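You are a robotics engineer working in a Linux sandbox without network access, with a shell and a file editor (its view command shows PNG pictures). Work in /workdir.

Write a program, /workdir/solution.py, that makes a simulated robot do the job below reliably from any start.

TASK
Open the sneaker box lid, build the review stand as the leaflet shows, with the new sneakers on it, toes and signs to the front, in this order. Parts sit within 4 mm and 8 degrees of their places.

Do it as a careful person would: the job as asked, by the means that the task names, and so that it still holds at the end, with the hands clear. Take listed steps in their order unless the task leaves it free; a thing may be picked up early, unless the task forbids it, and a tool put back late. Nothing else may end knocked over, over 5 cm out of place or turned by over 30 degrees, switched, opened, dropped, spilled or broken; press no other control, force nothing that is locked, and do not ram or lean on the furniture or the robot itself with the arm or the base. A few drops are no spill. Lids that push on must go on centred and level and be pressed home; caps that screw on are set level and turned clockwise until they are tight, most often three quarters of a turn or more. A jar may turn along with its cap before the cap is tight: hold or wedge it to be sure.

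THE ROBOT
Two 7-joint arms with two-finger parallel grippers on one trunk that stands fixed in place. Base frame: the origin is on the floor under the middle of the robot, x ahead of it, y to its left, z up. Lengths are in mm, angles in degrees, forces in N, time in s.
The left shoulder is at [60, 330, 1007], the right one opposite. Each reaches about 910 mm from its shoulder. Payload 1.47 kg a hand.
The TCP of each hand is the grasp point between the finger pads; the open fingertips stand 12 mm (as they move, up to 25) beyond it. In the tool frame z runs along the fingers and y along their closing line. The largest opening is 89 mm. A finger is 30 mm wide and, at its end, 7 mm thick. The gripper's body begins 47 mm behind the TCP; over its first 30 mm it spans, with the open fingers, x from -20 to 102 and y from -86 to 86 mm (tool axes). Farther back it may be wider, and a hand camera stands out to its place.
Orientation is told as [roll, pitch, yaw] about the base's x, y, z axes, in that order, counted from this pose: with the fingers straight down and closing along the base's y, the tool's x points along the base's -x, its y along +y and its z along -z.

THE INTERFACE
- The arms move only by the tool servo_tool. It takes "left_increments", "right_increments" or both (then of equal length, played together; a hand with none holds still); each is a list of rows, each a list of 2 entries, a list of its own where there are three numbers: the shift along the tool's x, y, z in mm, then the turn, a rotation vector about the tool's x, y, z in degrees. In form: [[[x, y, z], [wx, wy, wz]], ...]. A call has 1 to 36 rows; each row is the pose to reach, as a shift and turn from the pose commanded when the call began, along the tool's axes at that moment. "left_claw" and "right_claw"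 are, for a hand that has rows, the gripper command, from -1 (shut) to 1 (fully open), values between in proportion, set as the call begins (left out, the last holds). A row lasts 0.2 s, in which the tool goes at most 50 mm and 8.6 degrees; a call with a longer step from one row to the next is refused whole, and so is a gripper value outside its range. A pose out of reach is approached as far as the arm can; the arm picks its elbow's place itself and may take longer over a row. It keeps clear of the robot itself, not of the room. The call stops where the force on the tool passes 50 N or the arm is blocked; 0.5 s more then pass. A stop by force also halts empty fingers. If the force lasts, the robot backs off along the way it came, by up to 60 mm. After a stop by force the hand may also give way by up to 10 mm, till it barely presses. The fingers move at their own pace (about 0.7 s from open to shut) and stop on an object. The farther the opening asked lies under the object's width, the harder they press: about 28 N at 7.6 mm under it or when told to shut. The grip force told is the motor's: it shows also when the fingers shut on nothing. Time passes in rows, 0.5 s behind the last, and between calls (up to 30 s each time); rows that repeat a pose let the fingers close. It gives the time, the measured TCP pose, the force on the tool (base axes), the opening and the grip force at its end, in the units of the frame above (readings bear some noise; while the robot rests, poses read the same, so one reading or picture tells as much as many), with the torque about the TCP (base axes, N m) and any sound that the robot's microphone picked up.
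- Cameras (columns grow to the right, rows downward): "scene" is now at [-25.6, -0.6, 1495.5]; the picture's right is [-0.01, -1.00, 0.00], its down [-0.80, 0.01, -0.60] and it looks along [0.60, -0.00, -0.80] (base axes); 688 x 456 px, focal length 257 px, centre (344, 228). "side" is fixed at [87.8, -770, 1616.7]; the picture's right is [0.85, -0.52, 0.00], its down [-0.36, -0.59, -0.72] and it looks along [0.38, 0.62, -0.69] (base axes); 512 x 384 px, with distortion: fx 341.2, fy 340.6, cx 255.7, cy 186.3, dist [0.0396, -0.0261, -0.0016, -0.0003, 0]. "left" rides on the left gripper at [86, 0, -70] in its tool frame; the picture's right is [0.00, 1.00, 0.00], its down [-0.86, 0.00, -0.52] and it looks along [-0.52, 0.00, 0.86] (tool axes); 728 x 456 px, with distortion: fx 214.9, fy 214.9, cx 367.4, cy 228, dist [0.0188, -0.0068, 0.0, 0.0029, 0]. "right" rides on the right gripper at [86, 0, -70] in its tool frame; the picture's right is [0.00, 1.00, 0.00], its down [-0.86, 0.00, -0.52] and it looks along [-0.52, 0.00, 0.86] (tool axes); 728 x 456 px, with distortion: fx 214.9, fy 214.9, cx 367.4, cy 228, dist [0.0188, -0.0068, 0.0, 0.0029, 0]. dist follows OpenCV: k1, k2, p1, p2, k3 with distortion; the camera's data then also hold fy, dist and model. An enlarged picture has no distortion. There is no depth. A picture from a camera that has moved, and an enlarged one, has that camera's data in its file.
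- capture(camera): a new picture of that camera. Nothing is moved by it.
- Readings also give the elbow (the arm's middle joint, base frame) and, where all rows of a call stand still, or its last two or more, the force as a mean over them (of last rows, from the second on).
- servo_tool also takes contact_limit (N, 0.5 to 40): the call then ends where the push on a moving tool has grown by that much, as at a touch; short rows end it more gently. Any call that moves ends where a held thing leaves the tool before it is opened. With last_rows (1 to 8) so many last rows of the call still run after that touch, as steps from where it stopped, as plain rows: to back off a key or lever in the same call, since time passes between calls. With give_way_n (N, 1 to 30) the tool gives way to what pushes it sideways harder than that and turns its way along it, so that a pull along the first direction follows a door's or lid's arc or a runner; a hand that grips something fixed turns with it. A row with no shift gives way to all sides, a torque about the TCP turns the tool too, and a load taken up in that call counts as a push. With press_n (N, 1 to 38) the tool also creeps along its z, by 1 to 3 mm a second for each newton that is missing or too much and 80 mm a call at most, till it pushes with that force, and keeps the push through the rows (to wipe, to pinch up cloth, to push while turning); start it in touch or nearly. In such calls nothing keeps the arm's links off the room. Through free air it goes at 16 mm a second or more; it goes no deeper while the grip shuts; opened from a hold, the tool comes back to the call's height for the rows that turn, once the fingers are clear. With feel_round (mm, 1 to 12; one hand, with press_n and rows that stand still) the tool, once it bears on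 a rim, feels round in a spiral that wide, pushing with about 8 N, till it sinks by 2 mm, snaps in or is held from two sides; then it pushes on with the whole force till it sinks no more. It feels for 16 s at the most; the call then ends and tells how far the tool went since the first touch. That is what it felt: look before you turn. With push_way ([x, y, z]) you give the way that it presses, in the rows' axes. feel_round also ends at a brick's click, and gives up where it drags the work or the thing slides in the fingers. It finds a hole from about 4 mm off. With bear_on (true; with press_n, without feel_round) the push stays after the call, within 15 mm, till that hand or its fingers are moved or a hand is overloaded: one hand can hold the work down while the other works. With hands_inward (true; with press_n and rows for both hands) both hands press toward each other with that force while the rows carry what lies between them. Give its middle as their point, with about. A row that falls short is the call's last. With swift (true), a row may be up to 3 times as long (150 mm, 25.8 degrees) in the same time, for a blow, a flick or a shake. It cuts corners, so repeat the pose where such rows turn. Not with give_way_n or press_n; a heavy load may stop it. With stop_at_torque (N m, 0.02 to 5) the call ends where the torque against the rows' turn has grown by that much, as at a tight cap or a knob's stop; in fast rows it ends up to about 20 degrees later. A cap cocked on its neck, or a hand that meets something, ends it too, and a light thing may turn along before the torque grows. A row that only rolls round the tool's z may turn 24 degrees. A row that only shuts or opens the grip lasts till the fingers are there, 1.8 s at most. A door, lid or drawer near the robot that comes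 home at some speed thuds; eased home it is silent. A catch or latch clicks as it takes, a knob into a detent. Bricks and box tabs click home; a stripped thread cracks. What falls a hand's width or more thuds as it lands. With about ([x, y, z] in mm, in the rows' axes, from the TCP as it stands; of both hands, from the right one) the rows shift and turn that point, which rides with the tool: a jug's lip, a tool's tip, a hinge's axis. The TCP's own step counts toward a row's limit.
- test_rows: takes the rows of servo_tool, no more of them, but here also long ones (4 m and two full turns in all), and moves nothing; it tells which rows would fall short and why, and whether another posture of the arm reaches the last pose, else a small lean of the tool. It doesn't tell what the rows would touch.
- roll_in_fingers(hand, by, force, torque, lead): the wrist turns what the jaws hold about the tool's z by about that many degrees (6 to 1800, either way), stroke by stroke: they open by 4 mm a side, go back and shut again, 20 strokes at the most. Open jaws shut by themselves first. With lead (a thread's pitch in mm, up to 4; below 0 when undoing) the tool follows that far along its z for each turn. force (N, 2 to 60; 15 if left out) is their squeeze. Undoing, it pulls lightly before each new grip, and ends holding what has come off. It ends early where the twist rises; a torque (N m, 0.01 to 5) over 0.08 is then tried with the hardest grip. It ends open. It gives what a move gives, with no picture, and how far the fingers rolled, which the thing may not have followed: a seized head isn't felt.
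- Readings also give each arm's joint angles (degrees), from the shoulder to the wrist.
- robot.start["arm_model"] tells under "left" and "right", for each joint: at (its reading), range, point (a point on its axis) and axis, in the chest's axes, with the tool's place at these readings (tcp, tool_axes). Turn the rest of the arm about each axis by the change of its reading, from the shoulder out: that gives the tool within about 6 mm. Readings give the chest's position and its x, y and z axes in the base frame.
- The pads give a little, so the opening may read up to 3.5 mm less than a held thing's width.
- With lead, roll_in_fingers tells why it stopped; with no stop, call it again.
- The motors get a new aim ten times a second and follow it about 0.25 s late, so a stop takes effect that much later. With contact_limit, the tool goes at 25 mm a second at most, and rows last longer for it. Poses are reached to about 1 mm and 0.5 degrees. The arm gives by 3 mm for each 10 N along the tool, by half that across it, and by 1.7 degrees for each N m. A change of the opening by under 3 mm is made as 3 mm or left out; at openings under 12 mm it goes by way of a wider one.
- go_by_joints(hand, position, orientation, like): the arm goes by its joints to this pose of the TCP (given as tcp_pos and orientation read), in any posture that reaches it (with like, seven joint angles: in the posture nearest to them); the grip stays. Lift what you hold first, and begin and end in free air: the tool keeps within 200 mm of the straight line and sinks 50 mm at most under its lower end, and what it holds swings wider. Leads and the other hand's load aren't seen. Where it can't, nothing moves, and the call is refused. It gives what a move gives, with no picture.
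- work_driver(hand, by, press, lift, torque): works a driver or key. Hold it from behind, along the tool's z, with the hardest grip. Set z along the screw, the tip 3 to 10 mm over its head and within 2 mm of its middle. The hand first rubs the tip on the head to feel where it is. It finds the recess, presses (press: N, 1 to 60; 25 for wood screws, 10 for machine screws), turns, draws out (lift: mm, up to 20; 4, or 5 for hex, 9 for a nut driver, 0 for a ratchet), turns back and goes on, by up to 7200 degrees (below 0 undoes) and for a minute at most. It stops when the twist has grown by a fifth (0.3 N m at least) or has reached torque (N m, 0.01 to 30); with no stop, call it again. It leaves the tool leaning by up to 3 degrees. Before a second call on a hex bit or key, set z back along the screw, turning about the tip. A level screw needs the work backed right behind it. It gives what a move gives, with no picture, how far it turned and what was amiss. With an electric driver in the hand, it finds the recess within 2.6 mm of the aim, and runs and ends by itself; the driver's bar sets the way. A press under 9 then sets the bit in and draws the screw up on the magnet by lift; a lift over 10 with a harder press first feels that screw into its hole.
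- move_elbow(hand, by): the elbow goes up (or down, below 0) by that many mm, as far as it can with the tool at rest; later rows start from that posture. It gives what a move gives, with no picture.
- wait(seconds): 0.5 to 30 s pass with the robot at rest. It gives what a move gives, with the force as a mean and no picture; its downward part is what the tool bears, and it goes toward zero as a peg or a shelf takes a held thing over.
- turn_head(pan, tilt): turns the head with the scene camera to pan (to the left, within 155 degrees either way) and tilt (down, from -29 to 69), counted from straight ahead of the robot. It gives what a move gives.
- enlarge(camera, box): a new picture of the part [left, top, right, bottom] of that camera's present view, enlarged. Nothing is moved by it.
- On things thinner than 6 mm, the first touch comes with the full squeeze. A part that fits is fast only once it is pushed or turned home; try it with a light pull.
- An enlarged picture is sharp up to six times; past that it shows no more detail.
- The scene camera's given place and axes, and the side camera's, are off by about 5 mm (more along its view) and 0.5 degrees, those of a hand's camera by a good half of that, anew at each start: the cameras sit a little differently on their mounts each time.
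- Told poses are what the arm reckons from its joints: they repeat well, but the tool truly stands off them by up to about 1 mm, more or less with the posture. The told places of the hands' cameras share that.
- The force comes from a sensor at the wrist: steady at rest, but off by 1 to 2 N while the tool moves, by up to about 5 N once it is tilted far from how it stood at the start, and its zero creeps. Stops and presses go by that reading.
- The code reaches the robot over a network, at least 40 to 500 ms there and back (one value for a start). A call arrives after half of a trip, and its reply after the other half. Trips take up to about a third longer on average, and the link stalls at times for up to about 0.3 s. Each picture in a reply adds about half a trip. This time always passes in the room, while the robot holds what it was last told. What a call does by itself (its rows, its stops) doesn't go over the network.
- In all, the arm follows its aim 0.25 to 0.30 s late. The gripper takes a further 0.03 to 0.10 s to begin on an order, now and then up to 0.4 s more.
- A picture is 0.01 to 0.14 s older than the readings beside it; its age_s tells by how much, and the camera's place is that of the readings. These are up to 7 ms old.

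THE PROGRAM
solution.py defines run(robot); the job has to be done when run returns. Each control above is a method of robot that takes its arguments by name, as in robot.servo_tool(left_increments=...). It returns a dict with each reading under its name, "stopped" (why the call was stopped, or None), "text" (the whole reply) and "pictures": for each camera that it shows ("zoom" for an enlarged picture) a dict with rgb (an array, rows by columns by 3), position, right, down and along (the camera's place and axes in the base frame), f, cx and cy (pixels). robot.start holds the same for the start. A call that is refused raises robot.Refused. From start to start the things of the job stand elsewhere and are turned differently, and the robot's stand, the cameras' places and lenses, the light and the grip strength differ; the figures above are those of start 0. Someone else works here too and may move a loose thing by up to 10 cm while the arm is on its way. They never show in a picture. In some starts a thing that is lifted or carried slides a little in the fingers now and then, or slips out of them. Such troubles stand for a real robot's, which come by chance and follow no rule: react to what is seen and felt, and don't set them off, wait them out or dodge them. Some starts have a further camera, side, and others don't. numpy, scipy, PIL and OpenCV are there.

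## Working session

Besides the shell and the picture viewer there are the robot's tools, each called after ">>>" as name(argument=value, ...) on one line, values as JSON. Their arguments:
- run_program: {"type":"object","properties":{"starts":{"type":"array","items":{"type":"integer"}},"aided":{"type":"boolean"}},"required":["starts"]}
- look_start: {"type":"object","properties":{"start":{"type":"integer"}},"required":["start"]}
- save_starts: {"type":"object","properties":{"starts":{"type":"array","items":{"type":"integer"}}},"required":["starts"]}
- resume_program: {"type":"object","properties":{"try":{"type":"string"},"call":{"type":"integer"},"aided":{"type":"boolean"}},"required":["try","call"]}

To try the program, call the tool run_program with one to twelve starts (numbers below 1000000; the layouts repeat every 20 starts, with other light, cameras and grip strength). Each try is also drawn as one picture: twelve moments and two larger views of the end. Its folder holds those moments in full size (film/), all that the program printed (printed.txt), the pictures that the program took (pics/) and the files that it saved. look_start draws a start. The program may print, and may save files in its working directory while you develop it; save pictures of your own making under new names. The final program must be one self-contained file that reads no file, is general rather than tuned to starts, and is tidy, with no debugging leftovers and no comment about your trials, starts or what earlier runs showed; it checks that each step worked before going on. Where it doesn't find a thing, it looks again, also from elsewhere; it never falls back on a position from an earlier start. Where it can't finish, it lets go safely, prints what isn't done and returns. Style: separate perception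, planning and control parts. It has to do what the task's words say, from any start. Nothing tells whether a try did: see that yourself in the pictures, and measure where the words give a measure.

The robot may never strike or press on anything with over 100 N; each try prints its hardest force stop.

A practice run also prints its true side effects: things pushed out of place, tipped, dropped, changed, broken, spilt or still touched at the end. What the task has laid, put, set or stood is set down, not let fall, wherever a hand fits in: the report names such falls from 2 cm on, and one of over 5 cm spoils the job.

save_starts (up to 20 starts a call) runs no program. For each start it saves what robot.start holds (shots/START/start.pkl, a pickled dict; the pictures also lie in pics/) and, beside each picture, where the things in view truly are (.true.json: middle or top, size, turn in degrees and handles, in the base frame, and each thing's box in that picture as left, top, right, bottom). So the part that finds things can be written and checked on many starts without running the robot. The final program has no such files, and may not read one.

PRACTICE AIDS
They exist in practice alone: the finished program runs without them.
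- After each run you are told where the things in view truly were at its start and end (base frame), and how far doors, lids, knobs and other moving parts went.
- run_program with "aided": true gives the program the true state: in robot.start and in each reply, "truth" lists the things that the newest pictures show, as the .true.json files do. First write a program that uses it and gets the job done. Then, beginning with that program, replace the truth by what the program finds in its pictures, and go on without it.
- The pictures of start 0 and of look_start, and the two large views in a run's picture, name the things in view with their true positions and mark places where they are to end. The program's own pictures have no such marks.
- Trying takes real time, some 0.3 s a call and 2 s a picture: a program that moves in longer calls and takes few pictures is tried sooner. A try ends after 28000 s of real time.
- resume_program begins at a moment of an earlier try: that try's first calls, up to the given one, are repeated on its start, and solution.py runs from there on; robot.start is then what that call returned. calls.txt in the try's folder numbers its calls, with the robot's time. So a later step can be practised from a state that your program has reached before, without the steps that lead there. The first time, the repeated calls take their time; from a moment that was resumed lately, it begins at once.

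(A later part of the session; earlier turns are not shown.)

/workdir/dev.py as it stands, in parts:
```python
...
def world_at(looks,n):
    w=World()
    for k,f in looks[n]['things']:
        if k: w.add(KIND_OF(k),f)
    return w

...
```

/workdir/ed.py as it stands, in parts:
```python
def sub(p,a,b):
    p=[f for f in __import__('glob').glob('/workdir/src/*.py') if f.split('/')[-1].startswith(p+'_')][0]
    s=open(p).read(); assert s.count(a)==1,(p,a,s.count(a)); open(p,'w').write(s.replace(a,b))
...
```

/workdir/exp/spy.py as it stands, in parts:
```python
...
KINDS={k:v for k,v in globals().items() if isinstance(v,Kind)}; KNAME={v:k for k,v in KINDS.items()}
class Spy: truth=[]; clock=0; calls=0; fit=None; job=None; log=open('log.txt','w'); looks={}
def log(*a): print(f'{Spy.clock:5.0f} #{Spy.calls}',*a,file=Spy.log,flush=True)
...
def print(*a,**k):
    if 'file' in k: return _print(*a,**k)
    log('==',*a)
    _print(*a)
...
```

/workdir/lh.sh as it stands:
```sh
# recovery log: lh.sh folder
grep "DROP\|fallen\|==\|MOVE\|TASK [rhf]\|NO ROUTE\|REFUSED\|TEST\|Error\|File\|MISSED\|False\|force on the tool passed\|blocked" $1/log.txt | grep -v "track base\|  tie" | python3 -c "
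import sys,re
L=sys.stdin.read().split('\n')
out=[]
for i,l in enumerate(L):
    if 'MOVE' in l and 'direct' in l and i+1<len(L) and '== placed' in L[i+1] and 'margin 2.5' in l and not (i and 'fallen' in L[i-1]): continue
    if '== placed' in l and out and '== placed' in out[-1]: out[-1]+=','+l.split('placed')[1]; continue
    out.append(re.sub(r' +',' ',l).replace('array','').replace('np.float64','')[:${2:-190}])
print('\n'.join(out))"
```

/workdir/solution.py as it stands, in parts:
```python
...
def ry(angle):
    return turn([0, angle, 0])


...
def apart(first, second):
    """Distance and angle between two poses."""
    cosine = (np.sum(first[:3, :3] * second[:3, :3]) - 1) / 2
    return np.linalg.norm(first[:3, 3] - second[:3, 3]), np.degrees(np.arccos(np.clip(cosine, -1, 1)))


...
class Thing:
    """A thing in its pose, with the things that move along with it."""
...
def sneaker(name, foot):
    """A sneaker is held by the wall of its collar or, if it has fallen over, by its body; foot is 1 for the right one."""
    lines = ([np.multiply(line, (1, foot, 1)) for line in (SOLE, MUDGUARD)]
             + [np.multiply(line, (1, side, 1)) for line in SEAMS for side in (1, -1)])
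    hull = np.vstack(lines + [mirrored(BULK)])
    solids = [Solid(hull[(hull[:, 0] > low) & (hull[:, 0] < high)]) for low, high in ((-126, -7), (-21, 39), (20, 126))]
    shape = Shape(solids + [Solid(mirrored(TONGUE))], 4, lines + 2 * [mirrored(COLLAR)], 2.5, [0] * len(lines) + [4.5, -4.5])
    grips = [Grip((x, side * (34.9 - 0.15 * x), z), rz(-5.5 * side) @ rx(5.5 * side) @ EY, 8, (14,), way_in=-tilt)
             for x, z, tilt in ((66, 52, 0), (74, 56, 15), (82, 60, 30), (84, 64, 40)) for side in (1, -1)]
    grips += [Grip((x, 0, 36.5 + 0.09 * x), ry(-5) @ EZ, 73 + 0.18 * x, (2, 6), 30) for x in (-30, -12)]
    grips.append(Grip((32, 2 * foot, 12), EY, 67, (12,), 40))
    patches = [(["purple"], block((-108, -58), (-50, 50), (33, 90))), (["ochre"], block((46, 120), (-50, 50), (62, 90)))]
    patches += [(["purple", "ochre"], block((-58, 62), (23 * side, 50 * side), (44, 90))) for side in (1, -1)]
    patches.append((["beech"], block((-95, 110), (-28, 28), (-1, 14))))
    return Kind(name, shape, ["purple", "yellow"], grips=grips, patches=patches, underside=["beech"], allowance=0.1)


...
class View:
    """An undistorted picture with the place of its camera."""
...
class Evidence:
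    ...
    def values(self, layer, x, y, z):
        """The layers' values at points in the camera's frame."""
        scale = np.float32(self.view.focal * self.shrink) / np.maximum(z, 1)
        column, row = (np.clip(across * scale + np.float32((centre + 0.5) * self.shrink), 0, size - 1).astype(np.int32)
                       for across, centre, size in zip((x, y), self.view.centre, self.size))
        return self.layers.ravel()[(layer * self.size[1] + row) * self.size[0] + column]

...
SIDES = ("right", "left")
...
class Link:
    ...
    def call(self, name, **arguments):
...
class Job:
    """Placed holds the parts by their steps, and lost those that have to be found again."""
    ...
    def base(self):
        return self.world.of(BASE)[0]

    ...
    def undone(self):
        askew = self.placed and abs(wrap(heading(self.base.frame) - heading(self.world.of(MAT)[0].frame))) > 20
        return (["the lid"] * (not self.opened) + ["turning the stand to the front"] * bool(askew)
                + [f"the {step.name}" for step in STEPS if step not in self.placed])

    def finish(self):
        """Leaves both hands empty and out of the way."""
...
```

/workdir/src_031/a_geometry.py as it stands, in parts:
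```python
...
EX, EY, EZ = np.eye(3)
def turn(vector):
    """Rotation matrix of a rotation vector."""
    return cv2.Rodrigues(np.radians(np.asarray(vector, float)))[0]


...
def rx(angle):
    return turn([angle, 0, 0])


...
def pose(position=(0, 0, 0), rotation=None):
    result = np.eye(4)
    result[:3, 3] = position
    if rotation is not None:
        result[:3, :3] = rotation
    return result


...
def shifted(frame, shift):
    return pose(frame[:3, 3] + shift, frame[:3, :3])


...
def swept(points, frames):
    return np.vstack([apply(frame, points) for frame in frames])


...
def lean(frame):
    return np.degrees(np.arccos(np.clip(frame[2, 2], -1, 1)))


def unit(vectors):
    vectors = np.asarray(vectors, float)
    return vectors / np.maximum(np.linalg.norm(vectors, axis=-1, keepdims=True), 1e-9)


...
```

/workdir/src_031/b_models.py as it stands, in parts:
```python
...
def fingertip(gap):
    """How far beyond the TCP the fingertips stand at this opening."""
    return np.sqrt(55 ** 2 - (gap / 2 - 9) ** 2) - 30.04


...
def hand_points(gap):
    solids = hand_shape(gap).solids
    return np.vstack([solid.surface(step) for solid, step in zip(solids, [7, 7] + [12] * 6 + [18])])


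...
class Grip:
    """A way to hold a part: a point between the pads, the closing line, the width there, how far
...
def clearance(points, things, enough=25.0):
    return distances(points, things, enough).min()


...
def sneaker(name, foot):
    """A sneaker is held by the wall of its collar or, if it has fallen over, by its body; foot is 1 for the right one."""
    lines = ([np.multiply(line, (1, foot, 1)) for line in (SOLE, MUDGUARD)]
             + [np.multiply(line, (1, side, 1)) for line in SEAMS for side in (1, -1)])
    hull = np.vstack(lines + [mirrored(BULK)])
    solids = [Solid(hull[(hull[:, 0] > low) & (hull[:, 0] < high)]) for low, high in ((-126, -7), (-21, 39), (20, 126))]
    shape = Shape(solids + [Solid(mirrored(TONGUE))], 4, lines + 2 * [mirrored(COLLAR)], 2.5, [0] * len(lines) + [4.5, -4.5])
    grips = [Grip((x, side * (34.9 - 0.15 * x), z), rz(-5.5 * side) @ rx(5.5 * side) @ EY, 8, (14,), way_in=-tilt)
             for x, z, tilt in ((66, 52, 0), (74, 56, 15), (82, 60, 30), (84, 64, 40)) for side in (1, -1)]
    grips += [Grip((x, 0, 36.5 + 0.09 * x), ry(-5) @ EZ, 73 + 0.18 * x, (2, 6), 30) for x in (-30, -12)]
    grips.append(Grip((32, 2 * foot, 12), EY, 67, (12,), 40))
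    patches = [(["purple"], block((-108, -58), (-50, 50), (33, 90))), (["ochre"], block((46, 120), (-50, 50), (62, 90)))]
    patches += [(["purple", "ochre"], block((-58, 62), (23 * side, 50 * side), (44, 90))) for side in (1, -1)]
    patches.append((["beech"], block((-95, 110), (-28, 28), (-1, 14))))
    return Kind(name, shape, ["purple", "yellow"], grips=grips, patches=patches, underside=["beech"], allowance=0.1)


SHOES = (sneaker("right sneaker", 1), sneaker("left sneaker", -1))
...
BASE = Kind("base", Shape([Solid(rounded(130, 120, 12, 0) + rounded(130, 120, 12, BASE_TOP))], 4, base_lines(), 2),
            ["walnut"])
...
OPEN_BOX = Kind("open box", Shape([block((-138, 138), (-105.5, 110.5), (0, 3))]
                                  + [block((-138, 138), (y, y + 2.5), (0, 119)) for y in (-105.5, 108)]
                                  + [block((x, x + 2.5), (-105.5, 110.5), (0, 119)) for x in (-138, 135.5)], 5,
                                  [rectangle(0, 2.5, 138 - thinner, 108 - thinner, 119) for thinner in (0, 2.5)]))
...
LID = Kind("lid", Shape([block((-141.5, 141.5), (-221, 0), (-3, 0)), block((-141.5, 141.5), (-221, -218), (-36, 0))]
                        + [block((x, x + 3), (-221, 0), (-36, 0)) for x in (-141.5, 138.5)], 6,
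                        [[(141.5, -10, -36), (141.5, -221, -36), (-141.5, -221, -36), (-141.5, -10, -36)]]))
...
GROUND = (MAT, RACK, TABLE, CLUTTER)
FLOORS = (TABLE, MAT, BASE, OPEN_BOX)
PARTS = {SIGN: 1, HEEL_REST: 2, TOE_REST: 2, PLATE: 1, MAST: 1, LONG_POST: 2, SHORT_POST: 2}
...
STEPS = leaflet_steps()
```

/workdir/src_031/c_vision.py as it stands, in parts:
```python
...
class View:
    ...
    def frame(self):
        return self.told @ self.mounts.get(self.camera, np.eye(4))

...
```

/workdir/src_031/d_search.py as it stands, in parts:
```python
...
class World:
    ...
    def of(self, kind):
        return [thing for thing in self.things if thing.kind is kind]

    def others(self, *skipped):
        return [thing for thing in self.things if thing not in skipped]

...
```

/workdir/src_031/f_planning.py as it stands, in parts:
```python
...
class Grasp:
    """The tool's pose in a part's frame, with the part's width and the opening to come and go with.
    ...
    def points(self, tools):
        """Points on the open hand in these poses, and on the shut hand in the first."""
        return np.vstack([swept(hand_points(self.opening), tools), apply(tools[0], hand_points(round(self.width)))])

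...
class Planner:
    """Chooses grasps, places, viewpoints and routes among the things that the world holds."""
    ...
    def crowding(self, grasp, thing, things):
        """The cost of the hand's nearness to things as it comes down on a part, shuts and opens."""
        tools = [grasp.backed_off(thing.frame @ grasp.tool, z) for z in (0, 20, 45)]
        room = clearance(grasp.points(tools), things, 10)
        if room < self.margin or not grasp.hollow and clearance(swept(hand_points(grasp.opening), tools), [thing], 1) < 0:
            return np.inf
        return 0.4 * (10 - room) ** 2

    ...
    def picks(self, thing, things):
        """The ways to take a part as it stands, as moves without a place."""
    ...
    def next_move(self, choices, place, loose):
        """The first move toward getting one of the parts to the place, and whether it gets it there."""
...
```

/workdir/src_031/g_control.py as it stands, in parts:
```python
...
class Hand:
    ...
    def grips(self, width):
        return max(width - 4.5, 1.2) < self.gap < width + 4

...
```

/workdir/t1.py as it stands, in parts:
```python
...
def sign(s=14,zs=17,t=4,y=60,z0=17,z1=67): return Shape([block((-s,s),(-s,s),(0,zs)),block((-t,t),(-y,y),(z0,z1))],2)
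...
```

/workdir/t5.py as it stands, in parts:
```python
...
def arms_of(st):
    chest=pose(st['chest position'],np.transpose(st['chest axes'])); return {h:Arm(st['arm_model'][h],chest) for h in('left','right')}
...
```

```bash
cd /workdir && sh lh.sh runs/032_start122 | awk '/DROP mast/{f=1} f{print; n++} n>8{exit}' | cut -c1-200; python3 - <<'E'
import re
L=[l for l in open('/workdir/runs/032_start122/log.txt') if 'fallen mast' in l]
print(L[0][:60])
E
sed -n '/^class World/,$p' src/d_search.py
```

```text
 1013 #534 DROP mast [603. -59.1 965.8] 20 21
 1014 #535 == trying to place the mast: the mast slipped out
 1014 #535 TASK free
 1017 #537 TASK find_lost
 1035 #552 fallen mast [547, 551, 552] [0.74, 0.5, 0.49, 0.46, 0.42] (([524.3, -58. , 777.2]), [-0.92, 0.07, -0.38], 'ERR[0.3 1. 0.2] yaw-10 tilt 112.1/68')
 1035 #552 TASK review
 1056 #559 MOVE None
 1056 #559 == trying to place the mast: no grasp fits
 1056 #559 TASK find_lost
 1035 #552   fallen mast [547, 551, 552] [0.74, 0.5, 0.49, 0
class World:
    """The things that have been found, and where they are.

    The unsure ones may have left their places. Mirages are places where a part was thought to be and could not be had.
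    """

    SURE, LEAST, FAINT = 0.6, 0.42, 0.35

    def __init__(self, things=()):
        self.things, self.unsure, self.mirages = list(things), set(), []

    def add(self, kind, frame):
        self.things.append(Thing(kind, frame))
        return self.things[-1]

    def remove(self, thing):
        self.things = self.others(thing)
        for carrier in self.things:
            carrier.riders = [rider for rider in carrier.riders if rider is not thing]

    def of(self, kind):
        return [thing for thing in self.things if thing.kind is kind]

    def others(self, *skipped):
        return [thing for thing in self.things if thing not in skipped]

    def known(self, *skipped):
        return self.others(*skipped, *self.unsure)

    def screens(self, *skipped):
        return [(thing.kind.shape, thing.frame) for thing in self.known(*skipped) if thing.kind not in (TABLE, CLUTTER, MAT)]

    def floor(self, spots):
        """The spots, each lifted to the top that a thing would stand on there."""
        places = np.c_[spots, np.full(len(spots), np.nan)]
        for thing in self.things:
            if thing.kind in FLOORS:
                slab = thing.kind.shape.solids[0]
                top = thing.frame[2, 3] + slab.corners[:, 2].max()
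                over = slab.distance(apply(inverse(thing.frame), np.c_[spots, np.full(len(spots), top - 1)])) < 0
                places[over, 2] = np.fmax(places[over, 2], top)
        return places[~np.isnan(places[:, 2])]

    def bears(self, kind, frame):
        """Whether one level top lies under all of a thing in this pose."""
        corners = apply(frame, kind.shape.corners)
        under = self.floor(corners[:, :2])
        return len(under) == len(corners) and np.all(np.abs(under[:, 2] - corners[:, 2].min()) < 1)

    def candidates(self, views, kind, places, grain, rests, headings=None):
        """The best few poses of a search that differ from each other."""
        below = [thing for thing in self.things if thing.kind in BELOW]
        evidence = [Evidence(view, kind, places.mean(0), grain, below, self.screens(*below)) for view in views]
        found = []
        for rest in rests:
            upright = [same for same in kind.twins + kind.likes[1:] if np.allclose(rest[2, :3] @ same[:3, :3], rest[2, :3])]
            reach = np.linalg.norm(apply(rest, kind.shape.corners)[:, :2], axis=1).max()
            span = 360 / len(upright)
            turns = np.linspace(0, span, int(span / min(np.degrees(1.8 * grain / reach), 15)) + 1, endpoint=False)
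            found += search(evidence, kind, places, rest, turns if headings is None else headings)
        return self.distinct(kind, [frame for _, frame in sorted(found, key=lambda pair: -pair[0])[:300]], 4 * grain, 25)

    def distinct(self, kind, frames, distance, angle):
        """The first few of the poses that differ from each other."""
        chosen = []
        for frame in frames:
            if len(chosen) < 16 and not any(self.alike(kind, frame, other, distance, angle) for other in chosen):
                chosen.append(frame)
        return chosen

    @staticmethod
    def alike(kind, first, second, distance, angle):
        centre = pose(kind.shape.middle)
        return any(np.all(np.array(apart(first @ twin @ centre, second @ centre)) < (distance, angle))
                   for twin in kind.twins)

    def settle(self, views, kind, frame, skipped=(), reach=4.0, tipping=False):
        """The best pose near a guess: as it rests there or, where the pictures differ, tipped."""
        screens = self.screens(*skipped)
        best = best_fit(fit_kind(views, kind, frame, screens, FLAT, width) for width in (reach, 1.8))
        if not tipping or best.score > self.SURE + 0.05:
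            return best

        def lowest(frame):
            return apply(frame, kind.shape.corners)[:, 2].min()

        corners = apply(best.frame, kind.shape.corners)
        axes = np.linalg.svd((corners - corners.mean(0)) * [1, 1, 0], full_matrices=False)[2][:2]
        starts = [best.frame] + [turned(best.frame, turn(angle * axis), corners.mean(0)) for angle in (6, -6, 14, -14) for axis in axes]
        fits = [fit_kind(views, kind, raised(start, lowest(frame) - lowest(start)), screens, TIPPED, reach + 1.5) for start in starts]
        return plainer_fit(best, best_fit([best] + [fit for fit in fits if lowest(fit.frame) > lowest(frame) - 4]))

    def is_free(self, kind, frame):
        """Whether no known thing lies where this one would."""
        shape, fixtures = kind.shape, [thing for thing in self.things if not thing.kind.grips]
        core = shape.middle + 0.6 * (kind.skin - shape.middle)
        parts = [thing for thing in self.known(*fixtures) if not (thing.kind in BARS and kind in SOCKETED)]
        return (clearance(apply(frame, core[shape.distance(core) < 0]), parts, 1) > 0
                and clearance(apply(frame, [shape.middle]), fixtures, 50) > -shape.distance(shape.middle) - 3)

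    def doubt(self, kind, frame):
        """How much plainer a part has to show here, after mirages on the same spot."""
        middle = apply(frame, kind.shape.middle)
        return min(0.06 * sum(other is kind and np.linalg.norm(spot - middle) < 30 for other, spot in self.mirages), 0.12)

    def homes(self, kind):
        """The poses in which the rack can hold a part."""
        return [rack.frame @ pose((*spot, 0)) @ like for rack in self.of(RACK) for spot in HOMES.get(kind, ()) for like in kind.likes]

    def fits(self, views, kind, places, rests, headings=None, tipping=False):
        """The fits of a search that differ from each other, the best first."""
        grain = float(np.clip(kind.shape.radius / 28, 3, 7))
        starts = self.candidates(views, kind, places, grain, rests, headings)[:16 if kind in PARTS else 4] + self.homes(kind)
        return self.ranked(kind, [self.settle(views, kind, frame, reach=grain + 1, tipping=tipping and k < 4).loosened()
                                  for k, frame in enumerate(starts)])

    def ranked(self, kind, fits):
        fits = sorted(fits, key=lambda fit: -fit.score)
        return [fit for k, fit in enumerate(fits) if not any(self.alike(kind, fit.frame, other.frame, 6, 15) for other in fits[:k])]

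    def rests_near(self, kind, frame):
        """Yields the pose in which a part lies flat on a top, if it hardly differs from this one."""
        for rest in (rest @ twin for rest in kind.steady for twin in kind.twins):
            if rest[2, :3] @ frame[2, :3] > np.cos(np.radians(6)):
                middle = apply(frame, kind.shape.middle)
                level = turned(frame, Rotation.align_vectors([EZ], [frame[:3, :3] @ rest[2, :3]])[0].as_matrix(), middle)
                drops = apply(level, kind.shape.corners)[:, 2].min() - self.floor(middle[None, :2])[:, 2]
                yield from (raised(level, -drop) for drop in drops if abs(drop) < 4)

    def fallen_fits(self, views, kind, places):
        """Fits of a part that may have come to rest in any way over the places, or in a seat; the best first."""
        seats = [self.of(BASE)[0].frame @ step.seat @ like for step in STEPS if step.kind is kind for like in kind.likes]
        fits = self.fits(views, kind, places, kind.rests) + [self.settle(views, kind, seat).loosened() for seat in seats]
        fits = [fit for fit in fits if self.is_free(kind, fit.frame)]
        if not any(fit.score > self.SURE + 0.15 for fit in fits):
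            swarm = Swarm(views, kind, self, places.mean(0))
            for frame in self.distinct(kind, swarm.search(places), 6, 12):
                fit = best_fit(fit_kind(views, kind, frame, self.screens(), TIPPED, reach) for reach in (3, 6)).loosened()
                fit = plainer_fit(best_fit([self.settle(views, kind, rest).loosened() for rest in self.rests_near(kind, fit.frame)] or [fit]), fit)
                fits += [fit] * bool(swarm.allows(fit.frame) and self.is_free(kind, fit.frame))
        return self.ranked(kind, fits)

    def find_pair(self, views, places):
        """Adds both sneakers, if the views show two, and tells the feet apart by their lines; gives how many show."""
        pair = []
        for fit in self.fits(views, SHOES[0], places, SHOES[0].rests[:1]):
            if len(pair) < 2 and fit.score > self.LEAST and all(apart(fit.frame, other)[0] > 60 for other in pair):
                pair.append(fit.frame)
        if len(pair) == 2:
            def merit(fits):
                as_worn = apply(inverse(fits[0].frame), fits[1].frame[:3, 3])[1] < 0
                return fits[0].score + fits[1].score + 0.04 * as_worn

            orders = [[self.settle(views, kind, frame) for kind, frame in zip(SHOES, order)] for order in (pair, pair[::-1])]
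            for kind, fit in zip(SHOES, max(orders, key=merit)):
                self.add(kind, fit.frame)
        return len(pair)

    def fit_held(self, views, kind, tool, grasp):
        """A part's pose in the tool's frame, if it shows. It can slide down and swing between the pads; a sneaker also squashes."""
        down, hold = unit(-tool[2, :3] * [1, 0, 1]), inverse(grasp.tool)
        pivot = pinched(kind, grasp.tool, grasp.width).mean(0)
        plumb = tool @ pose(pivot, np.c_[np.cross(EY, down), EY, down])
        slips = ([pose(slide * down) for slide in range(0, 31, 5)] + [pose(slide * EZ) for slide in (6, 12)]
                 + [turned(np.eye(4), ry(swing), pivot) for swing in (-19, -12, -6, 6, 12, 19)])

        def fit(spread, reach, start=np.eye(4)):
            return fit_kind(views, kind, tool @ start @ hold, self.screens(), spread, reach, basis=plumb)

        if kind in SHOES:
            squashes = [np.diag([1, share, 1, 1]) for share in (0.84, 0.855, 0.87, 0.885, 0.9, 0.93, 0.96, 1)]
            fits = {fit((3, 1.5, 3, 3, 5, 3), reach, squash): squash for squash in squashes for reach in (2, 5)}
            best = best_fit(fits)
            squash = fits[best]
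            if best.score < self.SURE - kind.allowance:
                best = best_fit([best] + [fit((5, 1.5, 5, 3, 8, 3), 5, slip @ squash) for slip in slips])
            best.frame = best.frame @ inverse(hold) @ inverse(squash) @ hold
        else:
            fits = [fit((1.5, 0.3, 3, 0.3, 5, 0.3), reach, slip) for slip in slips for reach in (2, 4)]
            for one in fits:
                slide = plumb[2, 3] - apply(one.frame @ grasp.tool, pivot)[2]
                one.score -= 0.001 * slide if slide > -3 else 0.1
            best = plainer_fit(fit((0.2, 0.1, 0.1, 0.1, 0.3, 0.1), 1.5), best_fit(fits))
        return inverse(tool) @ best.frame if best.score > self.FAINT else None

    def track(self, views, thing, span=0, least=LEAST):
        """Measures a thing anew on its level, and looks for it within the span if it isn't plainly there; tells whether it was seen."""
        kind = thing.kind
        best = self.settle(views, kind, thing.frame, [thing])
        if span and best.loosened().score < self.SURE:
            places = thing.frame[:3, 3] + grid(*[np.arange(-span, span + 1, kind.shape.radius / 35)] * 2, [0])
            headings, tipping = heading(thing.frame) + np.arange(-40, 41, 4), kind is OPEN_BOX and best.score < self.FAINT
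            rivals = World(self.known(thing, *thing.riders)).fits(views, kind, places, [np.eye(4)], headings, tipping)
            best = plainer_fit(best.loosened(), best_fit([best] + rivals))
        if best.score > least - kind.allowance:
            thing.move(best.frame)
        return thing.frame is best.frame

    def still_there(self, views, thing):
        """Whether a part shows about where it was; if so, it is measured anew."""
        fit = self.settle(views, thing.kind, thing.frame, [thing]).loosened()
        if fit.score > self.SURE - thing.kind.allowance:
            thing.move(fit.frame)
        return thing.frame is fit.frame

    def confirm(self, views, thing):
        """Measures a large thing that should hardly have moved, and of which little may show; tells whether it was seen."""
        best = fit_kind(views, thing.kind, thing.frame, self.screens(thing), NUDGED, 3)
        if best.count >= 100:
            best = plainer_fit(best, self.settle(views, thing.kind, thing.frame, [thing]))
        seen = best.count >= 40 and best.score > self.LEAST + 0.05
        if seen:
            thing.move(best.frame)
        return seen

    def track_seated(self, views, thing, seat, play):
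        """Measures a part that should sit in a seat, within this play, or else stands proud of it; tells whether it was seen."""
        kind, screens = thing.kind, self.screens(thing)
        start = min((seat @ like for like in kind.likes), key=lambda option: apart(option, thing.frame)[1])
        seated = best_fit(fit_kind(views, kind, start, screens, play, reach, basis=seat) for reach in (2, 4))
        free = [fit_kind(views, kind, raised(start, height), screens, (5, 5, 5, 4, 4, 4), 4) for height in (8, 16)]
        proud = [fit for fit in free if apply(fit.frame, kind.shape.middle)[2] > apply(seat, kind.shape.middle)[2] + 6]
        best = plainer_fit(seated, best_fit([seated] + proud))
        if best.score > self.FAINT:
            thing.frame = facing(views, kind, best.frame, screens, 0.15)
        return best.score > self.FAINT

    def tie(self, view, thing):
        """Corrects the camera of this one view by a thing whose pose is known; tells whether it shows there."""
        mounts, view.mounts = view.mounts, dict(view.mounts)
        fit = fit_kind([view], thing.kind, thing.frame, self.screens(thing), FIXED, 3, [view.camera])
        if fit.count < 25 or fit.score < self.LEAST:
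            view.mounts = mounts
        return view.mounts is not mounts
```

```bash
cd /workdir && cat t59.py; cat ed.py; grep -n "fallen left sneaker\|DROP left" runs/030_start111/log.txt | head -4 | cut -c1-200; grep -n "111" t55.py | head
```

```text
# planner on real fallen states
from t55 import *
from t5 import arms_of
def plan(run,n,W,t,stepname):
    lk=LK[run]; P=Planner(arms_of(L(f'runs/{run}/start.pkl')),W); b=W.of(BASE)[0]; st=[s for s in STEPS if s.name==stepname][0]
    placed=[W.things[i] for _,i in lk[n]['placed']]
    for _ in range(6):
        t0=time.time(); m,fin=P.next_move([t],b.frame@st.seat,[q for q in W.things if q.kind in PARTS and q not in placed])
        if m is None: print('-----',len(P.picks(t,W.others(t)))); break
        print('%s%s:%s%d tilt %d>%d w%d'%('H' if m.onward else '' if fin else '*',m.thing.kind.name,m.side[0].upper(),m.cost,180-lean(m.thing.frame@m.grasp.tool),180-lean(m.place@m.grasp.tool),m.grasp.width),m.place[:3,3],m.place[2,:3],P.margin,'%.0fs'%(time.time()-t0))
        m.thing.frame=m.place
        if fin: break
if __name__=='__main__':
    V,W,kind,mid,truth=case(7); t=W.add(kind,L('pics/up7.pkl')); plan('030_start111',467,W,t,'left sneaker')
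    V,W,kind,mid,truth=case(7); t=W.add(kind,L('pics/up7.pkl'))
    for g in grasps_of(kind):
        T=t.frame@g.tool
        if T[2,2]<-.5: print(g.width,g.opening,round(180-lean(T)),[(q.kind.name,round(clearance(g.points([g.backed_off(T,z) for z in (0,20,45)]),[q],10),1)) for q in W.others(t) if clearance(g.points([g.backed_off(T,z) for z in (0,20,45)]),[q],10)<3])
def sub(p,a,b):
    p=[f for f in __import__('glob').glob('/workdir/src/*.py') if f.split('/')[-1].startswith(p+'_')][0]
    s=open(p).read(); assert s.count(a)==1,(p,a,s.count(a)); open(p,'w').write(s.replace(a,b))
def swap(p,start,end,new):
    p=[f for f in __import__('glob').glob('/workdir/src/*.py') if f.split('/')[-1].startswith(p+'_')][0]
    s=open(p).read(); assert s.count(start)==1,(start,s.count(start)); i=s.index(start); j=s.index(end,i+len(start)) if end else len(s)
    open(p,'w').write(s[:i]+new+s[j:])
234:  807 #411 DROP left sneaker [561.3 204.6 992.6] 9 15
246:  869 #451   fallen left sneaker [446, 450, 451] [0.37, 0.31, 0.29, 0.27, 0.26] (array([515.2, 278.5, 750.2]), [0.28, 0.0, -0.96], 'ERR[-1.8  1.2  0.3] yaw1 tilt 163.7/164')
248:  906 #458   fallen left sneaker [450, 457, 458] [0.4, 0.36, 0.34, 0.33, 0.31] (array([515.6, 276.3, 752.9]), [0.27, 0.03, -0.96], 'ERR[-1.3 -1.   2.9] yaw1 tilt 164.4/164')
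250:  946 #467   fallen left sneaker [457, 466, 467] [0.43, 0.33, 0.29, 0.28, 0.27] (array([517. , 279.2, 749.1]), [0.27, -0.05, -0.96], 'ERR[ 0.1  1.9 -0.9] yaw1 tilt 163.9/164')
7: ('030_start111',(446,450,451),SHOES[1],(517,277,751)),('030_start111',(457,466,467),SHOES[1],(517,277,751)),('028_start76',(376,380,381),SHOES[1],(576,239,827)),
9: ('030_start108',(543,546,547),TOE_REST,(583,-158,735)),('030_start108',(459,462,463),HEEL_REST,(510,-192,735)),('030_start108',(96,99,100),PLATE,(439,0,742)),('030_start111',(93,97,98),PLATE,(482,-84,718))]
```

```bash
cd /workdir && cat > t61.py <<'E'
# which body grasps of a fallen shoe are free
from dev import *
from t5 import arms_of
np.set_printoptions(precision=1,suppress=True,linewidth=200)
def state(run,n,kind):
    lk=L(f'runs/{run}/looks.pkl'); W=world_at(lk,n); return lk,W,W.of(kind)[0]
if __name__=='__main__':
  for run,n,kind in (('032_start128',444,SHOES[0]),('032_start144',850,SHOES[1])):
    lk,W,t=state(run,n,kind); print(run,t.frame[:3,3],t.frame[2,:3].round(2),W.of(OPEN_BOX)[0].frame[:3,3])
    oth=W.others(t); sk=kind.skin
    for x in (-95,-80,-60,-30,-12,10,32,60,90):
        row=[]
        for roll in range(-45,46,15):
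            best=-9
            for ax0 in (EY,EZ):
                ax=rx(roll)@ax0
                if abs((t.frame[:3,:3]@ax)[2])>.75: continue
                s=sk[np.abs(sk[:,0]-x)<15]; pr=s@ax; w=np.ptp(pr)
                if w>78: continue
                ap0=unit(np.cross(ax,EX)); ap0*=-np.sign((t.frame[:3,:3]@ap0)[2])
                top=(s@ap0).min()
                for ang in range(-45,46,15):
                  for side in (1,-1):
                    ap=turn(ang*ax)@ap0; p=np.array([x,0,0])+ax*(pr.min()+pr.max())/2+ap0*(top+24)
                    tool=pose(p-fingertip(w)*ap,np.c_[np.cross(side*ax,ap),side*ax,ap]); g=Grasp(tool,w); g.opening=min(round(w)+12,88)
                    T=t.frame@tool; pts=g.points([T@pose(-z*EZ) for z in (0,20,45)])
                    best=max(best,clearance(pts,oth,10))
            row.append(best)
        print(x,np.array(row))
E
python3 t61.py
```

```text
032_start128 [572.9 183.2 758.1] [0.  1.  0.1] [546.1 291.  716. ]
-95 [-1.7 -7.6 -0.9 -1.2 -1.2 -1.2 -1.7]
-80 [-2.9 -9.   0.5 -0.8 -1.3 -1.2 -2.9]
-60 [-9.  -9.  -2.6 -1.2 -3.4 -9.  -9. ]
-30 [-9.  -9.  -9.  -1.2 -9.  -9.  -9. ]
-12 [-9.  -9.  -9.  -1.2 -9.  -9.  -9. ]
10 [-9 -9 -9 -9 -9 -9 -9]
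32 [-9 -9 -9 -9 -9 -9 -9]
60 [-9 -9 -9 -9 -9 -9 -9]
90 [-9 -9 -9 -9 -9 -9 -9]
032_start144 [507.5 394.9 796.5] [ 0.3 -0.  -1. ] [510.  338.3 716. ]
-95 [ 6.7 -1.2 -1.2 -1.2 -1.2  5.6  6.7]
-80 [10. -9. -9. -9. -9. -9. 10.]
-60 [-9 -9 -9 -9 -9 -9 -9]
-30 [-9 -9 -9 -9 -9 -9 -9]
-12 [-9 -9 -9 -9 -9 -9 -9]
10 [-9.  -9.  -9.  -1.3 -9.  -9.  -9. ]
32 [-9.  -9.  -1.3 -1.2 -9.  -9.  -9. ]
60 [-9.  -9.  -1.4 -0.1  4.9 -9.  -9. ]
90 [-9.  -9.  -1.4  3.   7.7 -9.  -9. ]
```

```bash
cd /workdir && python3 - <<'E'
from ed import *
sub('b','''    grips.append(Grip((32, 2 * foot, 12), EY, 67, (12,), 40))
''','''    grips += [Grip((x, aside * foot, 12), EY, width, (12,), 30 + x / 3) for x, aside, width in ((32, 2, 67), (60, 1, 64), (85, 0, 63))]
''')
sub('b','''FLOORS = (''','''CARDBOARD = (OPEN_BOX, LID)
FLOORS = (''')
sub('f','''        room = clearance(grasp.points(tools), things, 10)
        if room < self.margin or not grasp.hollow and clearance(swept(hand_points(grasp.opening), tools), [thing], 1) < 0:
            return np.inf
''','''        points = grasp.points(tools)
        room = clearance(points, things, 10)
        if (room < self.margin or room < 0 and clearance(points, [other for other in things if other.kind in CARDBOARD], 1) < 0
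                or not grasp.hollow and clearance(swept(hand_points(grasp.opening), tools), [thing], 1) < 0):
            return np.inf
''')
E
cat > t62.py <<'E'
from t61 import *
import time
def plan(run,n,kind,stepname,shift=0,idx=0):
    lk,W,t=state(run,n,kind); t=W.of(kind)[idx]; P=Planner(arms_of(L(f'runs/{run}/start.pkl')),W); b=W.of(BASE)[0]; st=[s for s in STEPS if s.name==stepname][0]
    for q in W.of(OPEN_BOX)+W.of(LID)+[s for s in W.things if s.kind in SHOES and s is not t and s.frame[1,3]>b.frame[1,3]+170]: q.frame=shifted(q.frame,shift*EY)
    placed=[W.things[i] for _,i in lk[n]['placed']]
    for _ in range(6):
        t0=time.time(); m,fin=P.next_move([t],b.frame@st.seat,[q for q in W.things if q.kind in PARTS and q not in placed])
        if m is None: print(shift,'-----',len(P.picks(t,W.others(t)))); break
        print(shift,'%s%s:%s%d tilt %d>%d w%d'%('H' if m.onward else '' if fin else '*',m.thing.kind.name,m.side[0].upper(),m.cost,180-lean(m.thing.frame@m.grasp.tool),180-lean(m.place@m.grasp.tool),m.grasp.width),m.grasp.tool[:3,3],m.place[:3,3],m.place[2,:3],P.margin,'%.0fs'%(time.time()-t0))
        m.thing.frame=m.place
        if fin: break
if __name__=='__main__':
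    plan('032_start144',850,SHOES[1],'left sneaker')
    for s in (0,10,20,30,40): plan('032_start128',444,SHOES[0],'right sneaker',s)
E
python3 t62.py
```

```text
0 Hleft sneaker:L143 tilt 13>81 w63 [89.1  0.   4.9] [392.7 -98.7 888.7] [0.7 0.7 0.2] 0.5 5s
0 ----- 0
10 ----- 0
20 ----- 0
30 ----- 0
40 ----- 0
```

```bash
cd /workdir && cat exp/resume.py; sed -n 632,646p runs/032_start144/calls.txt; grep -n "#64[0-9] \|#63[0-9] " runs/032_start144/log.txt | cut -c1-150; awk '/DROP left sneaker/{n++} n==2{print; m++} m>14{exit}' runs/032_start144/log.txt | cut -c1-170
```

```text
def restore(robot,folder,call,start):
    """dev: a Job in the state that an earlier try had at a call"""
    first=pickle.load(open(f'/workdir/shots/{start}/start.pkl','rb')); looks=pickle.load(open(f'/workdir/runs/{folder}/looks.pkl','rb'))
    d=looks[max(n for n in looks if n<=call)]
    class R:
        Refused=robot.Refused
        def __getattr__(s,n): return getattr(robot,n)
    r=R(); r.start=first
    job=Job(r); job.eyes.link.call('wait',seconds=0.5); job.eyes.mounts.update(d['mounts'])
    job.eyes.plain['scene']=View(robot.capture(camera='scene')['pictures']['scene'],'scene',{})
    for k,f in d['things']:
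        if k: job.world.things.append(Thing(KINDS[k],f))
    return job
632 1154.4 s enlarge
633 1154.6 s test_rows
634 1159.0 s servo_tool
635 1159.0 s enlarge
636 1159.2 s enlarge
637 1179.8 s enlarge
638 1179.9 s enlarge
639 1181.0 s test_rows
640 1183.8 s servo_tool
641 1183.8 s enlarge
642 1184.0 s enlarge
643 1204.9 s enlarge
644 1205.0 s enlarge
645 1210.2 s test_rows
646 1212.6 s servo_tool
309: 1159 #636   fits left sneaker [632, 635, 636] [0.49, 0.31, 0.31, 0.29] [507.  390.7 796.5]
310: 1159 #636   fallen left sneaker [632, 635, 636] [0.49, 0.34, 0.34, 0.34, 0.33] (array([519.2, 391. , 753.2]), [0.28, 0.0, -0.96], 'ERR[ 1.3 -0.2 
311: 1184 #642   fits left sneaker [635, 641, 642] [0.56, 0.35, 0.34, 0.3] [506.3 390.9 796.5]
312: 1184 #642   fallen left sneaker [635, 641, 642] [0.58, 0.56, 0.4, 0.38, 0.38] (array([519.2, 397.1, 751.4]), [0.26, -0.15, -0.95], 'ERR[ 1.4  5.7
313: 1184 #644 MOVE ('left sneaker', 'left', 164, 'HANDOVER at [480.1 -79.1 967.1] w8', 'tilt 31>77 w67 at [519.5 397.1 751.4] margin -2.0')
314: 1214 #648   track left sneaker [648] True 0.65 n132 [3.7 0.6] ERR[-2.1  5.9 -1.6] yaw1 tilt 162.6/164
  840 #484 DROP left sneaker [576.3 289.2 992.7] 6 16
  842 #485 == trying to place the left sneaker: the left sneaker slipped out
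  842 #485 TASK free
  844 #487 TASK find_lost
  853 #495   track open box [490, 494, 495] True 0.57 n1021 [7.5 3.2] 
  864 #503   fits left sneaker [498, 502, 503] [0.49, 0.34, 0.32, 0.28] [505.8 391.3 796.5]
  864 #503   fallen left sneaker [498, 502, 503] [0.49, 0.43, 0.38, 0.37, 0.35] (array([518. , 391.5, 753.2]), [0.28, -0.0, -0.96], 'ERR[0.1 0.3 0.3] yaw-0 tilt 163.7/164
  864 #505 TASK review
  885 #509     go_by_joints None  
  896 #518   track base [513, 517] True 0.75 n371 [0.2 0.1] ERR[ 0.1 -0.5  0. ] yaw-0 tilt 0.0/0
  896 #518   seated score plate [513, 517, 518] True 0.53/0.53 n228 [-0.1 -0.1  0. ] [ 0.  -0.   0.4] ERR[0.1 0.  0. ] yaw0 tilt 0.0/0 [0.19, -0.06, 0.0, 0.0]
  896 #518   seated left heel rest [513, 517, 518] True 0.64/0.64 n750 [-0.5  0.1 -0. ] [ 0.4 -0.1  0.2] ERR[-0.2  0.1 -0.5] yaw-0 tilt 0.5/0 
  896 #518   seated left toe rest [513, 517, 518] True 0.62/0.62 n636 [-0.2 -0.5  0. ] [0.  0.1 0.2] ERR[-0.3 -0.5  0.5] yaw-0 tilt 0.1/0 
  896 #518   seated right sneaker [513, 517, 518] True 0.62/0.62 n1226 [ 0.3 -0.7  0.1] [-0.1 -0.2  0.3] ERR[ 0.4 -0.1  0.1] yaw-0 tilt 0.2/0 
  896 #518 MOVE ('left sneaker', 'left', 139, 'HANDOVER at [420.4 -71.7 942.3] w8', 'tilt 14>84 w67 at [517.8 391.5 753.2] margin -2.0')
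```

```bash
cd /workdir && python3 - <<'E'
from ed import *
sub('b','''    grips = [Grip((x, side * (34.9''','''    grips = [Grip((x, side * (34.9''')
sub('b','''    grips += [Grip((x, 0, 36.5 + 0.09 * x), ry(-5) @ EZ, 73 + 0.18 * x, (2, 6), 30) for x in (-30, -12)]
''','''    grips += [Grip((x, 0, 36.5 + 0.09 * x), ry(-5) @ EZ, 73 + 0.18 * x, (-6, 2, 6), 25 - x / 3) for x in (-60, -30, -12)]
''')
E
cat > exp/res2.py <<'E'

def run(robot):
    """dev: goes on from a moment of an earlier try"""
    first=pickle.load(open(f'/workdir/runs/{FOLDER}/start.pkl','rb')); looks=pickle.load(open(f'/workdir/runs/{FOLDER}/looks.pkl','rb'))
    d=looks[max(n for n in looks if n<=CALL)]
    class R:
        Refused=robot.Refused
        def __getattr__(s,n): return getattr(robot,n)
    r=R(); r.start=first
    job=Job(r); job.eyes.link.call('wait',seconds=0.5); job.eyes.mounts.update(d['mounts'])
    job.eyes.plain['scene']=View(robot.capture(camera='scene')['pictures']['scene'],'scene',{})
    W=job.world; W.things=[Thing(KINDS[k],f) for k,f in d['things']]
    job.placed={STEPS[i]:W.things[j] for i,j in d['placed']}; job.base.riders=list(job.placed.values())
    if W.of(OPEN_BOX): job.opened=True; W.of(OPEN_BOX)[0].riders=W.of(LID)+[t for t in job.loose if t.kind in SHOES]
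    job.planner.working=min(SIDES,key=lambda s:-apart(job.hands[s].frame,job.hands[s].home)[0])
    job.scout.survey=lambda:None
    for h in job.hands.values(): h.unwind=lambda h=h,u=h.unwind: u() if Spy.calls>3 else None
    job.TRIES=LIMIT
    try: job.run()
    except (Trouble,Hopeless) as t: print('given up',t)
    except Exception: log(traceback.format_exc()); raise
    job.finish(); print(job.undone())
E
cat > b5.sh <<'E'
# resume build: b5.sh folder call [tries]
cd /workdir; cat src/*.py exp/spy.py exp/res2.py > solution.py; echo "FOLDER,CALL,LIMIT='$1',$2,${3:-5}" >> solution.py
E
sh b5.sh 032_start144 518 4; python3 t62.py 2>&1 | tail -6; sed -n 517,521p runs/032_start144/calls.txt
```

```text
0 Hleft sneaker:L143 tilt 13>81 w63 [89.1  0.   4.9] [392.7 -98.7 888.7] [0.7 0.7 0.2] 0.5 4s
0 ----- 0
10 ----- 0
20 ----- 0
30 ----- 0
40 ----- 0
517 895.9 s enlarge
518 896.0 s enlarge
519 901.9 s test_rows
520 905.1 s servo_tool
521 906.1 s servo_tool
```

>>> resume_program(try="032_start144", call=518, aided=true)

```text
start 144: the program ran to its end; ended at 1167 s after 111 calls; force stops 0; side effects: none; picture: runs/033_start144/film.png
truly, at the start (base frame, mm): sneaker box lid middle [495.0, 321.0, 831.0], turned to -0.0 degrees (shut 0.0, open 165.0); stand base middle [495.0, 40.0, 728.0], turned -90.0 degrees; short stand post middle [636.0, -155.0, 741.0], turned 6.0 degrees; short stand post middle [430.0, -305.0, 741.0], turned 80.0 degrees; heel rest middle [434.0, -228.0, 735.0], turned 9.0 degrees; toe rest middle [368.0, -146.0, 732.0], turned 167.0 degrees; long stand post middle [613.0, -240.0, 761.0], turned -90.0 degrees; long stand post middle [613.0, -290.0, 761.0], turned -90.0 degrees; heel rest middle [432.0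, -425.0, 735.0], turned 0.0 degrees; toe rest middle [684.0, -387.0, 726.0], turned 108.0 degrees; sign mast middle [613.0, -390.0, 811.0], turned -90.0 degrees; title sign middle [551.0, -225.0, 749.0], turned -90.0 degrees; score plate middle [547.0, -385.0, 738.0], turned -90.0 degrees
truly, at the end (base frame, mm): sneaker box lid middle [493.0, 561.0, 872.0], turned to 165.0 degrees (shut 0.0, open 165.0); stand base middle [492.0, 41.0, 728.0], turned -90.0 degrees; short stand post middle [590.0, 102.0, 747.0], turned -90.0 degrees; short stand post middle [458.0, 102.0, 747.0], turned 180.0 degrees; heel rest middle [593.0, -22.0, 817.0], turned -90.0 degrees; toe rest middle [459.0, 102.0, 773.0], turned 90.0 degrees; right trail sneaker middle [491.0, 102.0, 826.0], turned 180.0 degrees; long stand post middle [458.0, -21.0, 767.0], turned 0.0 degrees; long stand post middle [590.0, -22.0, 767.0], turned -90.0 degrees; heel rest middle [594.0, 102.0, 776.0], turned -90.0 degrees; toe rest middle [458.0, -21.0, 813.0], turned 90.0 degrees; left trail sneaker middle [519.0, 391.0, 754.0], turned -179.0 degrees; sign mast middle [613.0, -390.0, 811.0], turned -90.0 degrees; title sign middle [551.0, -225.0, 749.0], turned -90.0 degrees; score plate middle [384.0, 41.0, 744.0], turned -90.0 degrees; sneaker box middle [507.0, 337.0, 775.0], turned -86.0 degrees
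truly, parts that move: sneaker box lid turns from 0 (shut) to 165 (open) degrees: -0 at the start, -0 to 165 on the way, 165 at the end; right long carton flap turns from 0 (shut) to 160 (open) degrees: 0 at the start, 0 to 0 on the way, 0 at the end
trying to place the left sneaker: the fingers shut to 57 mm instead of 63
trying to place the left sneaker: no grasp fits
trying to place the left sneaker: the fingers shut to 57 mm instead of 63
trying to place the left sneaker: no grasp fits
given up could not place the left sneaker
['the left sneaker', 'the mast', 'the title sign']
```

```bash
cd /workdir; cut -c1-190 runs/033_start144/log.txt | grep -v "  fits" | head -24; ls runs | tail -3
```

```text
  897 #1 MOVE ('left sneaker', 'left', 136, 'HANDOVER at [392.7 -98.7 888.7] w8', 'tilt 14>82 w63 at [517.8 391.5 753.2] margin 0.5')
  912 #8   track left sneaker [8] True 0.49 n138 [0.9 0.6] ERR[-1.   0.6  0.3] yaw0 tilt 163.7/164
  918 #12   pinch 57.2 [0.3 0.  2.1] [-8. 33.  2. 95. -2. 66. -4.]
  921 #14 == trying to place the left sneaker: the fingers shut to 57 mm instead of 63
  921 #14 TASK find_lost
  931 #22   track open box [18, 21, 22] True 0.59 n973 [0.2 0. ] 
  942 #32 MOVE None
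  942 #32 == trying to place the left sneaker: no grasp fits
  942 #32 TASK find_lost
  973 #39   track open box [35, 38, 39] True 0.60 n973 [0.2 0. ] 
  983 #48 MOVE ('left sneaker', 'left', 145, 'HANDOVER at [392.7 -98.7 888.7] w8', 'tilt 14>82 w63 at [519.4 391.5 753.2] margin 0.5')
 1016 #51   track left sneaker [51] True 0.54 n130 [0.4 0.1] ERR[0.6 0.6 0.3] yaw1 tilt 163.7/164
 1022 #54   pinch 56.8 [ 0.5 -0.2  1.8] [-1. 33. -7. 95.  3. 66. -8.]
 1025 #56 == trying to place the left sneaker: the fingers shut to 57 mm instead of 63
 1025 #56 TASK find_lost
 1035 #64   track open box [60, 63, 64] True 0.59 n973 [0.2 0.1] 
 1071 #79 MOVE None
 1071 #79 == trying to place the left sneaker: no grasp fits
 1071 #79 TASK find_lost
 1104 #88   track open box [83, 87, 88] True 0.59 n973 [0.1 0. ] 
 1144 #108 == given up could not place the left sneaker
 1167 #110 == ['the left sneaker', 'the mast', 'the title sign']
032_start137
032_start144
033_start144
```

```bash
cd /workdir && python3 - <<'E'
from ed import *
sub('g','return max(width - 4.5, 1.2) < self.gap < width + 4','return max(0.83 * width - 3, 1.2) < self.gap < 1.05 * width + 3.5')
E
sh b5.sh 032_start144 518 4
```

```text
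(no output)
```

>>> resume_program(try="032_start144", call=518, aided=true)

```text
start 144: the program ran to its end; ended at 1081 s after 107 calls; force stops 0; side effects: none; picture: runs/034_start144/film.png
truly, at the start (base frame, mm): sneaker box lid middle [495.0, 321.0, 831.0], turned to -0.0 degrees (shut 0.0, open 165.0); stand base middle [495.0, 40.0, 728.0], turned -90.0 degrees; short stand post middle [636.0, -155.0, 741.0], turned 6.0 degrees; short stand post middle [430.0, -305.0, 741.0], turned 80.0 degrees; heel rest middle [434.0, -228.0, 735.0], turned 9.0 degrees; toe rest middle [368.0, -146.0, 732.0], turned 167.0 degrees; long stand post middle [613.0, -240.0, 761.0], turned -90.0 degrees; long stand post middle [613.0, -290.0, 761.0], turned -90.0 degrees; heel rest middle [432.0, -425.0, 735.0], turned 0.0 degrees; toe rest middle [684.0, -387.0, 726.0], turned 108.0 degrees; sign mast middle [613.0, -390.0, 811.0], turned -90.0 degrees; title sign middle [551.0, -225.0, 749.0], turned -90.0 degrees; score plate middle [547.0, -385.0, 738.0], turned -90.0 degrees
truly, at the end (base frame, mm): sneaker box lid middle [438.0, 698.0, 863.0], turned to 165.0 degrees (shut 0.0, open 165.0); stand base middle [493.0, -57.0, 728.0], turned -74.0 degrees; heel rest middle [607.0, -90.0, 816.0], turned -74.0 degrees; toe rest middle [444.0, -9.0, 774.0], turned 105.0 degrees; right trail sneaker middle [477.0, -9.0, 826.0], turned -165.0 degrees; long stand post middle [476.0, -126.0, 767.0], turned 16.0 degrees; long stand post middle [604.0, -91.0, 767.0], turned -74.0 degrees; heel rest middle [574.0, 28.0, 777.0], turned -74.0 degrees; toe rest middle [476.0, -126.0, 813.0], turned 106.0 degrees; left trail sneaker middle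 [496.0, 308.0, 751.0], turned -150.0 degrees; sign mast middle [613.0, -390.0, 811.0], turned -90.0 degrees; title sign middle [551.0, -227.0, 749.0], turned -91.0 degrees; score plate middle [389.0, -87.0, 744.0], turned -74.0 degrees; sneaker box middle [327.0, 499.0, 772.0], turned -120.0 degrees
truly, parts that move: sneaker box lid turns from 0 (shut) to 165 (open) degrees: -0 at the start, -0 to 165 on the way, 165 at the end
trying to place the left sneaker: the right hand did not arrive: out of reach
trying to set down the left sneaker: the left hand did not arrive: out of reach
trying to place the left sneaker: the fingers met something on their way
trying to place the left sneaker: no grasp fits
given up the open box is not to be seen
['the left sneaker', 'the mast', 'the title sign']
```

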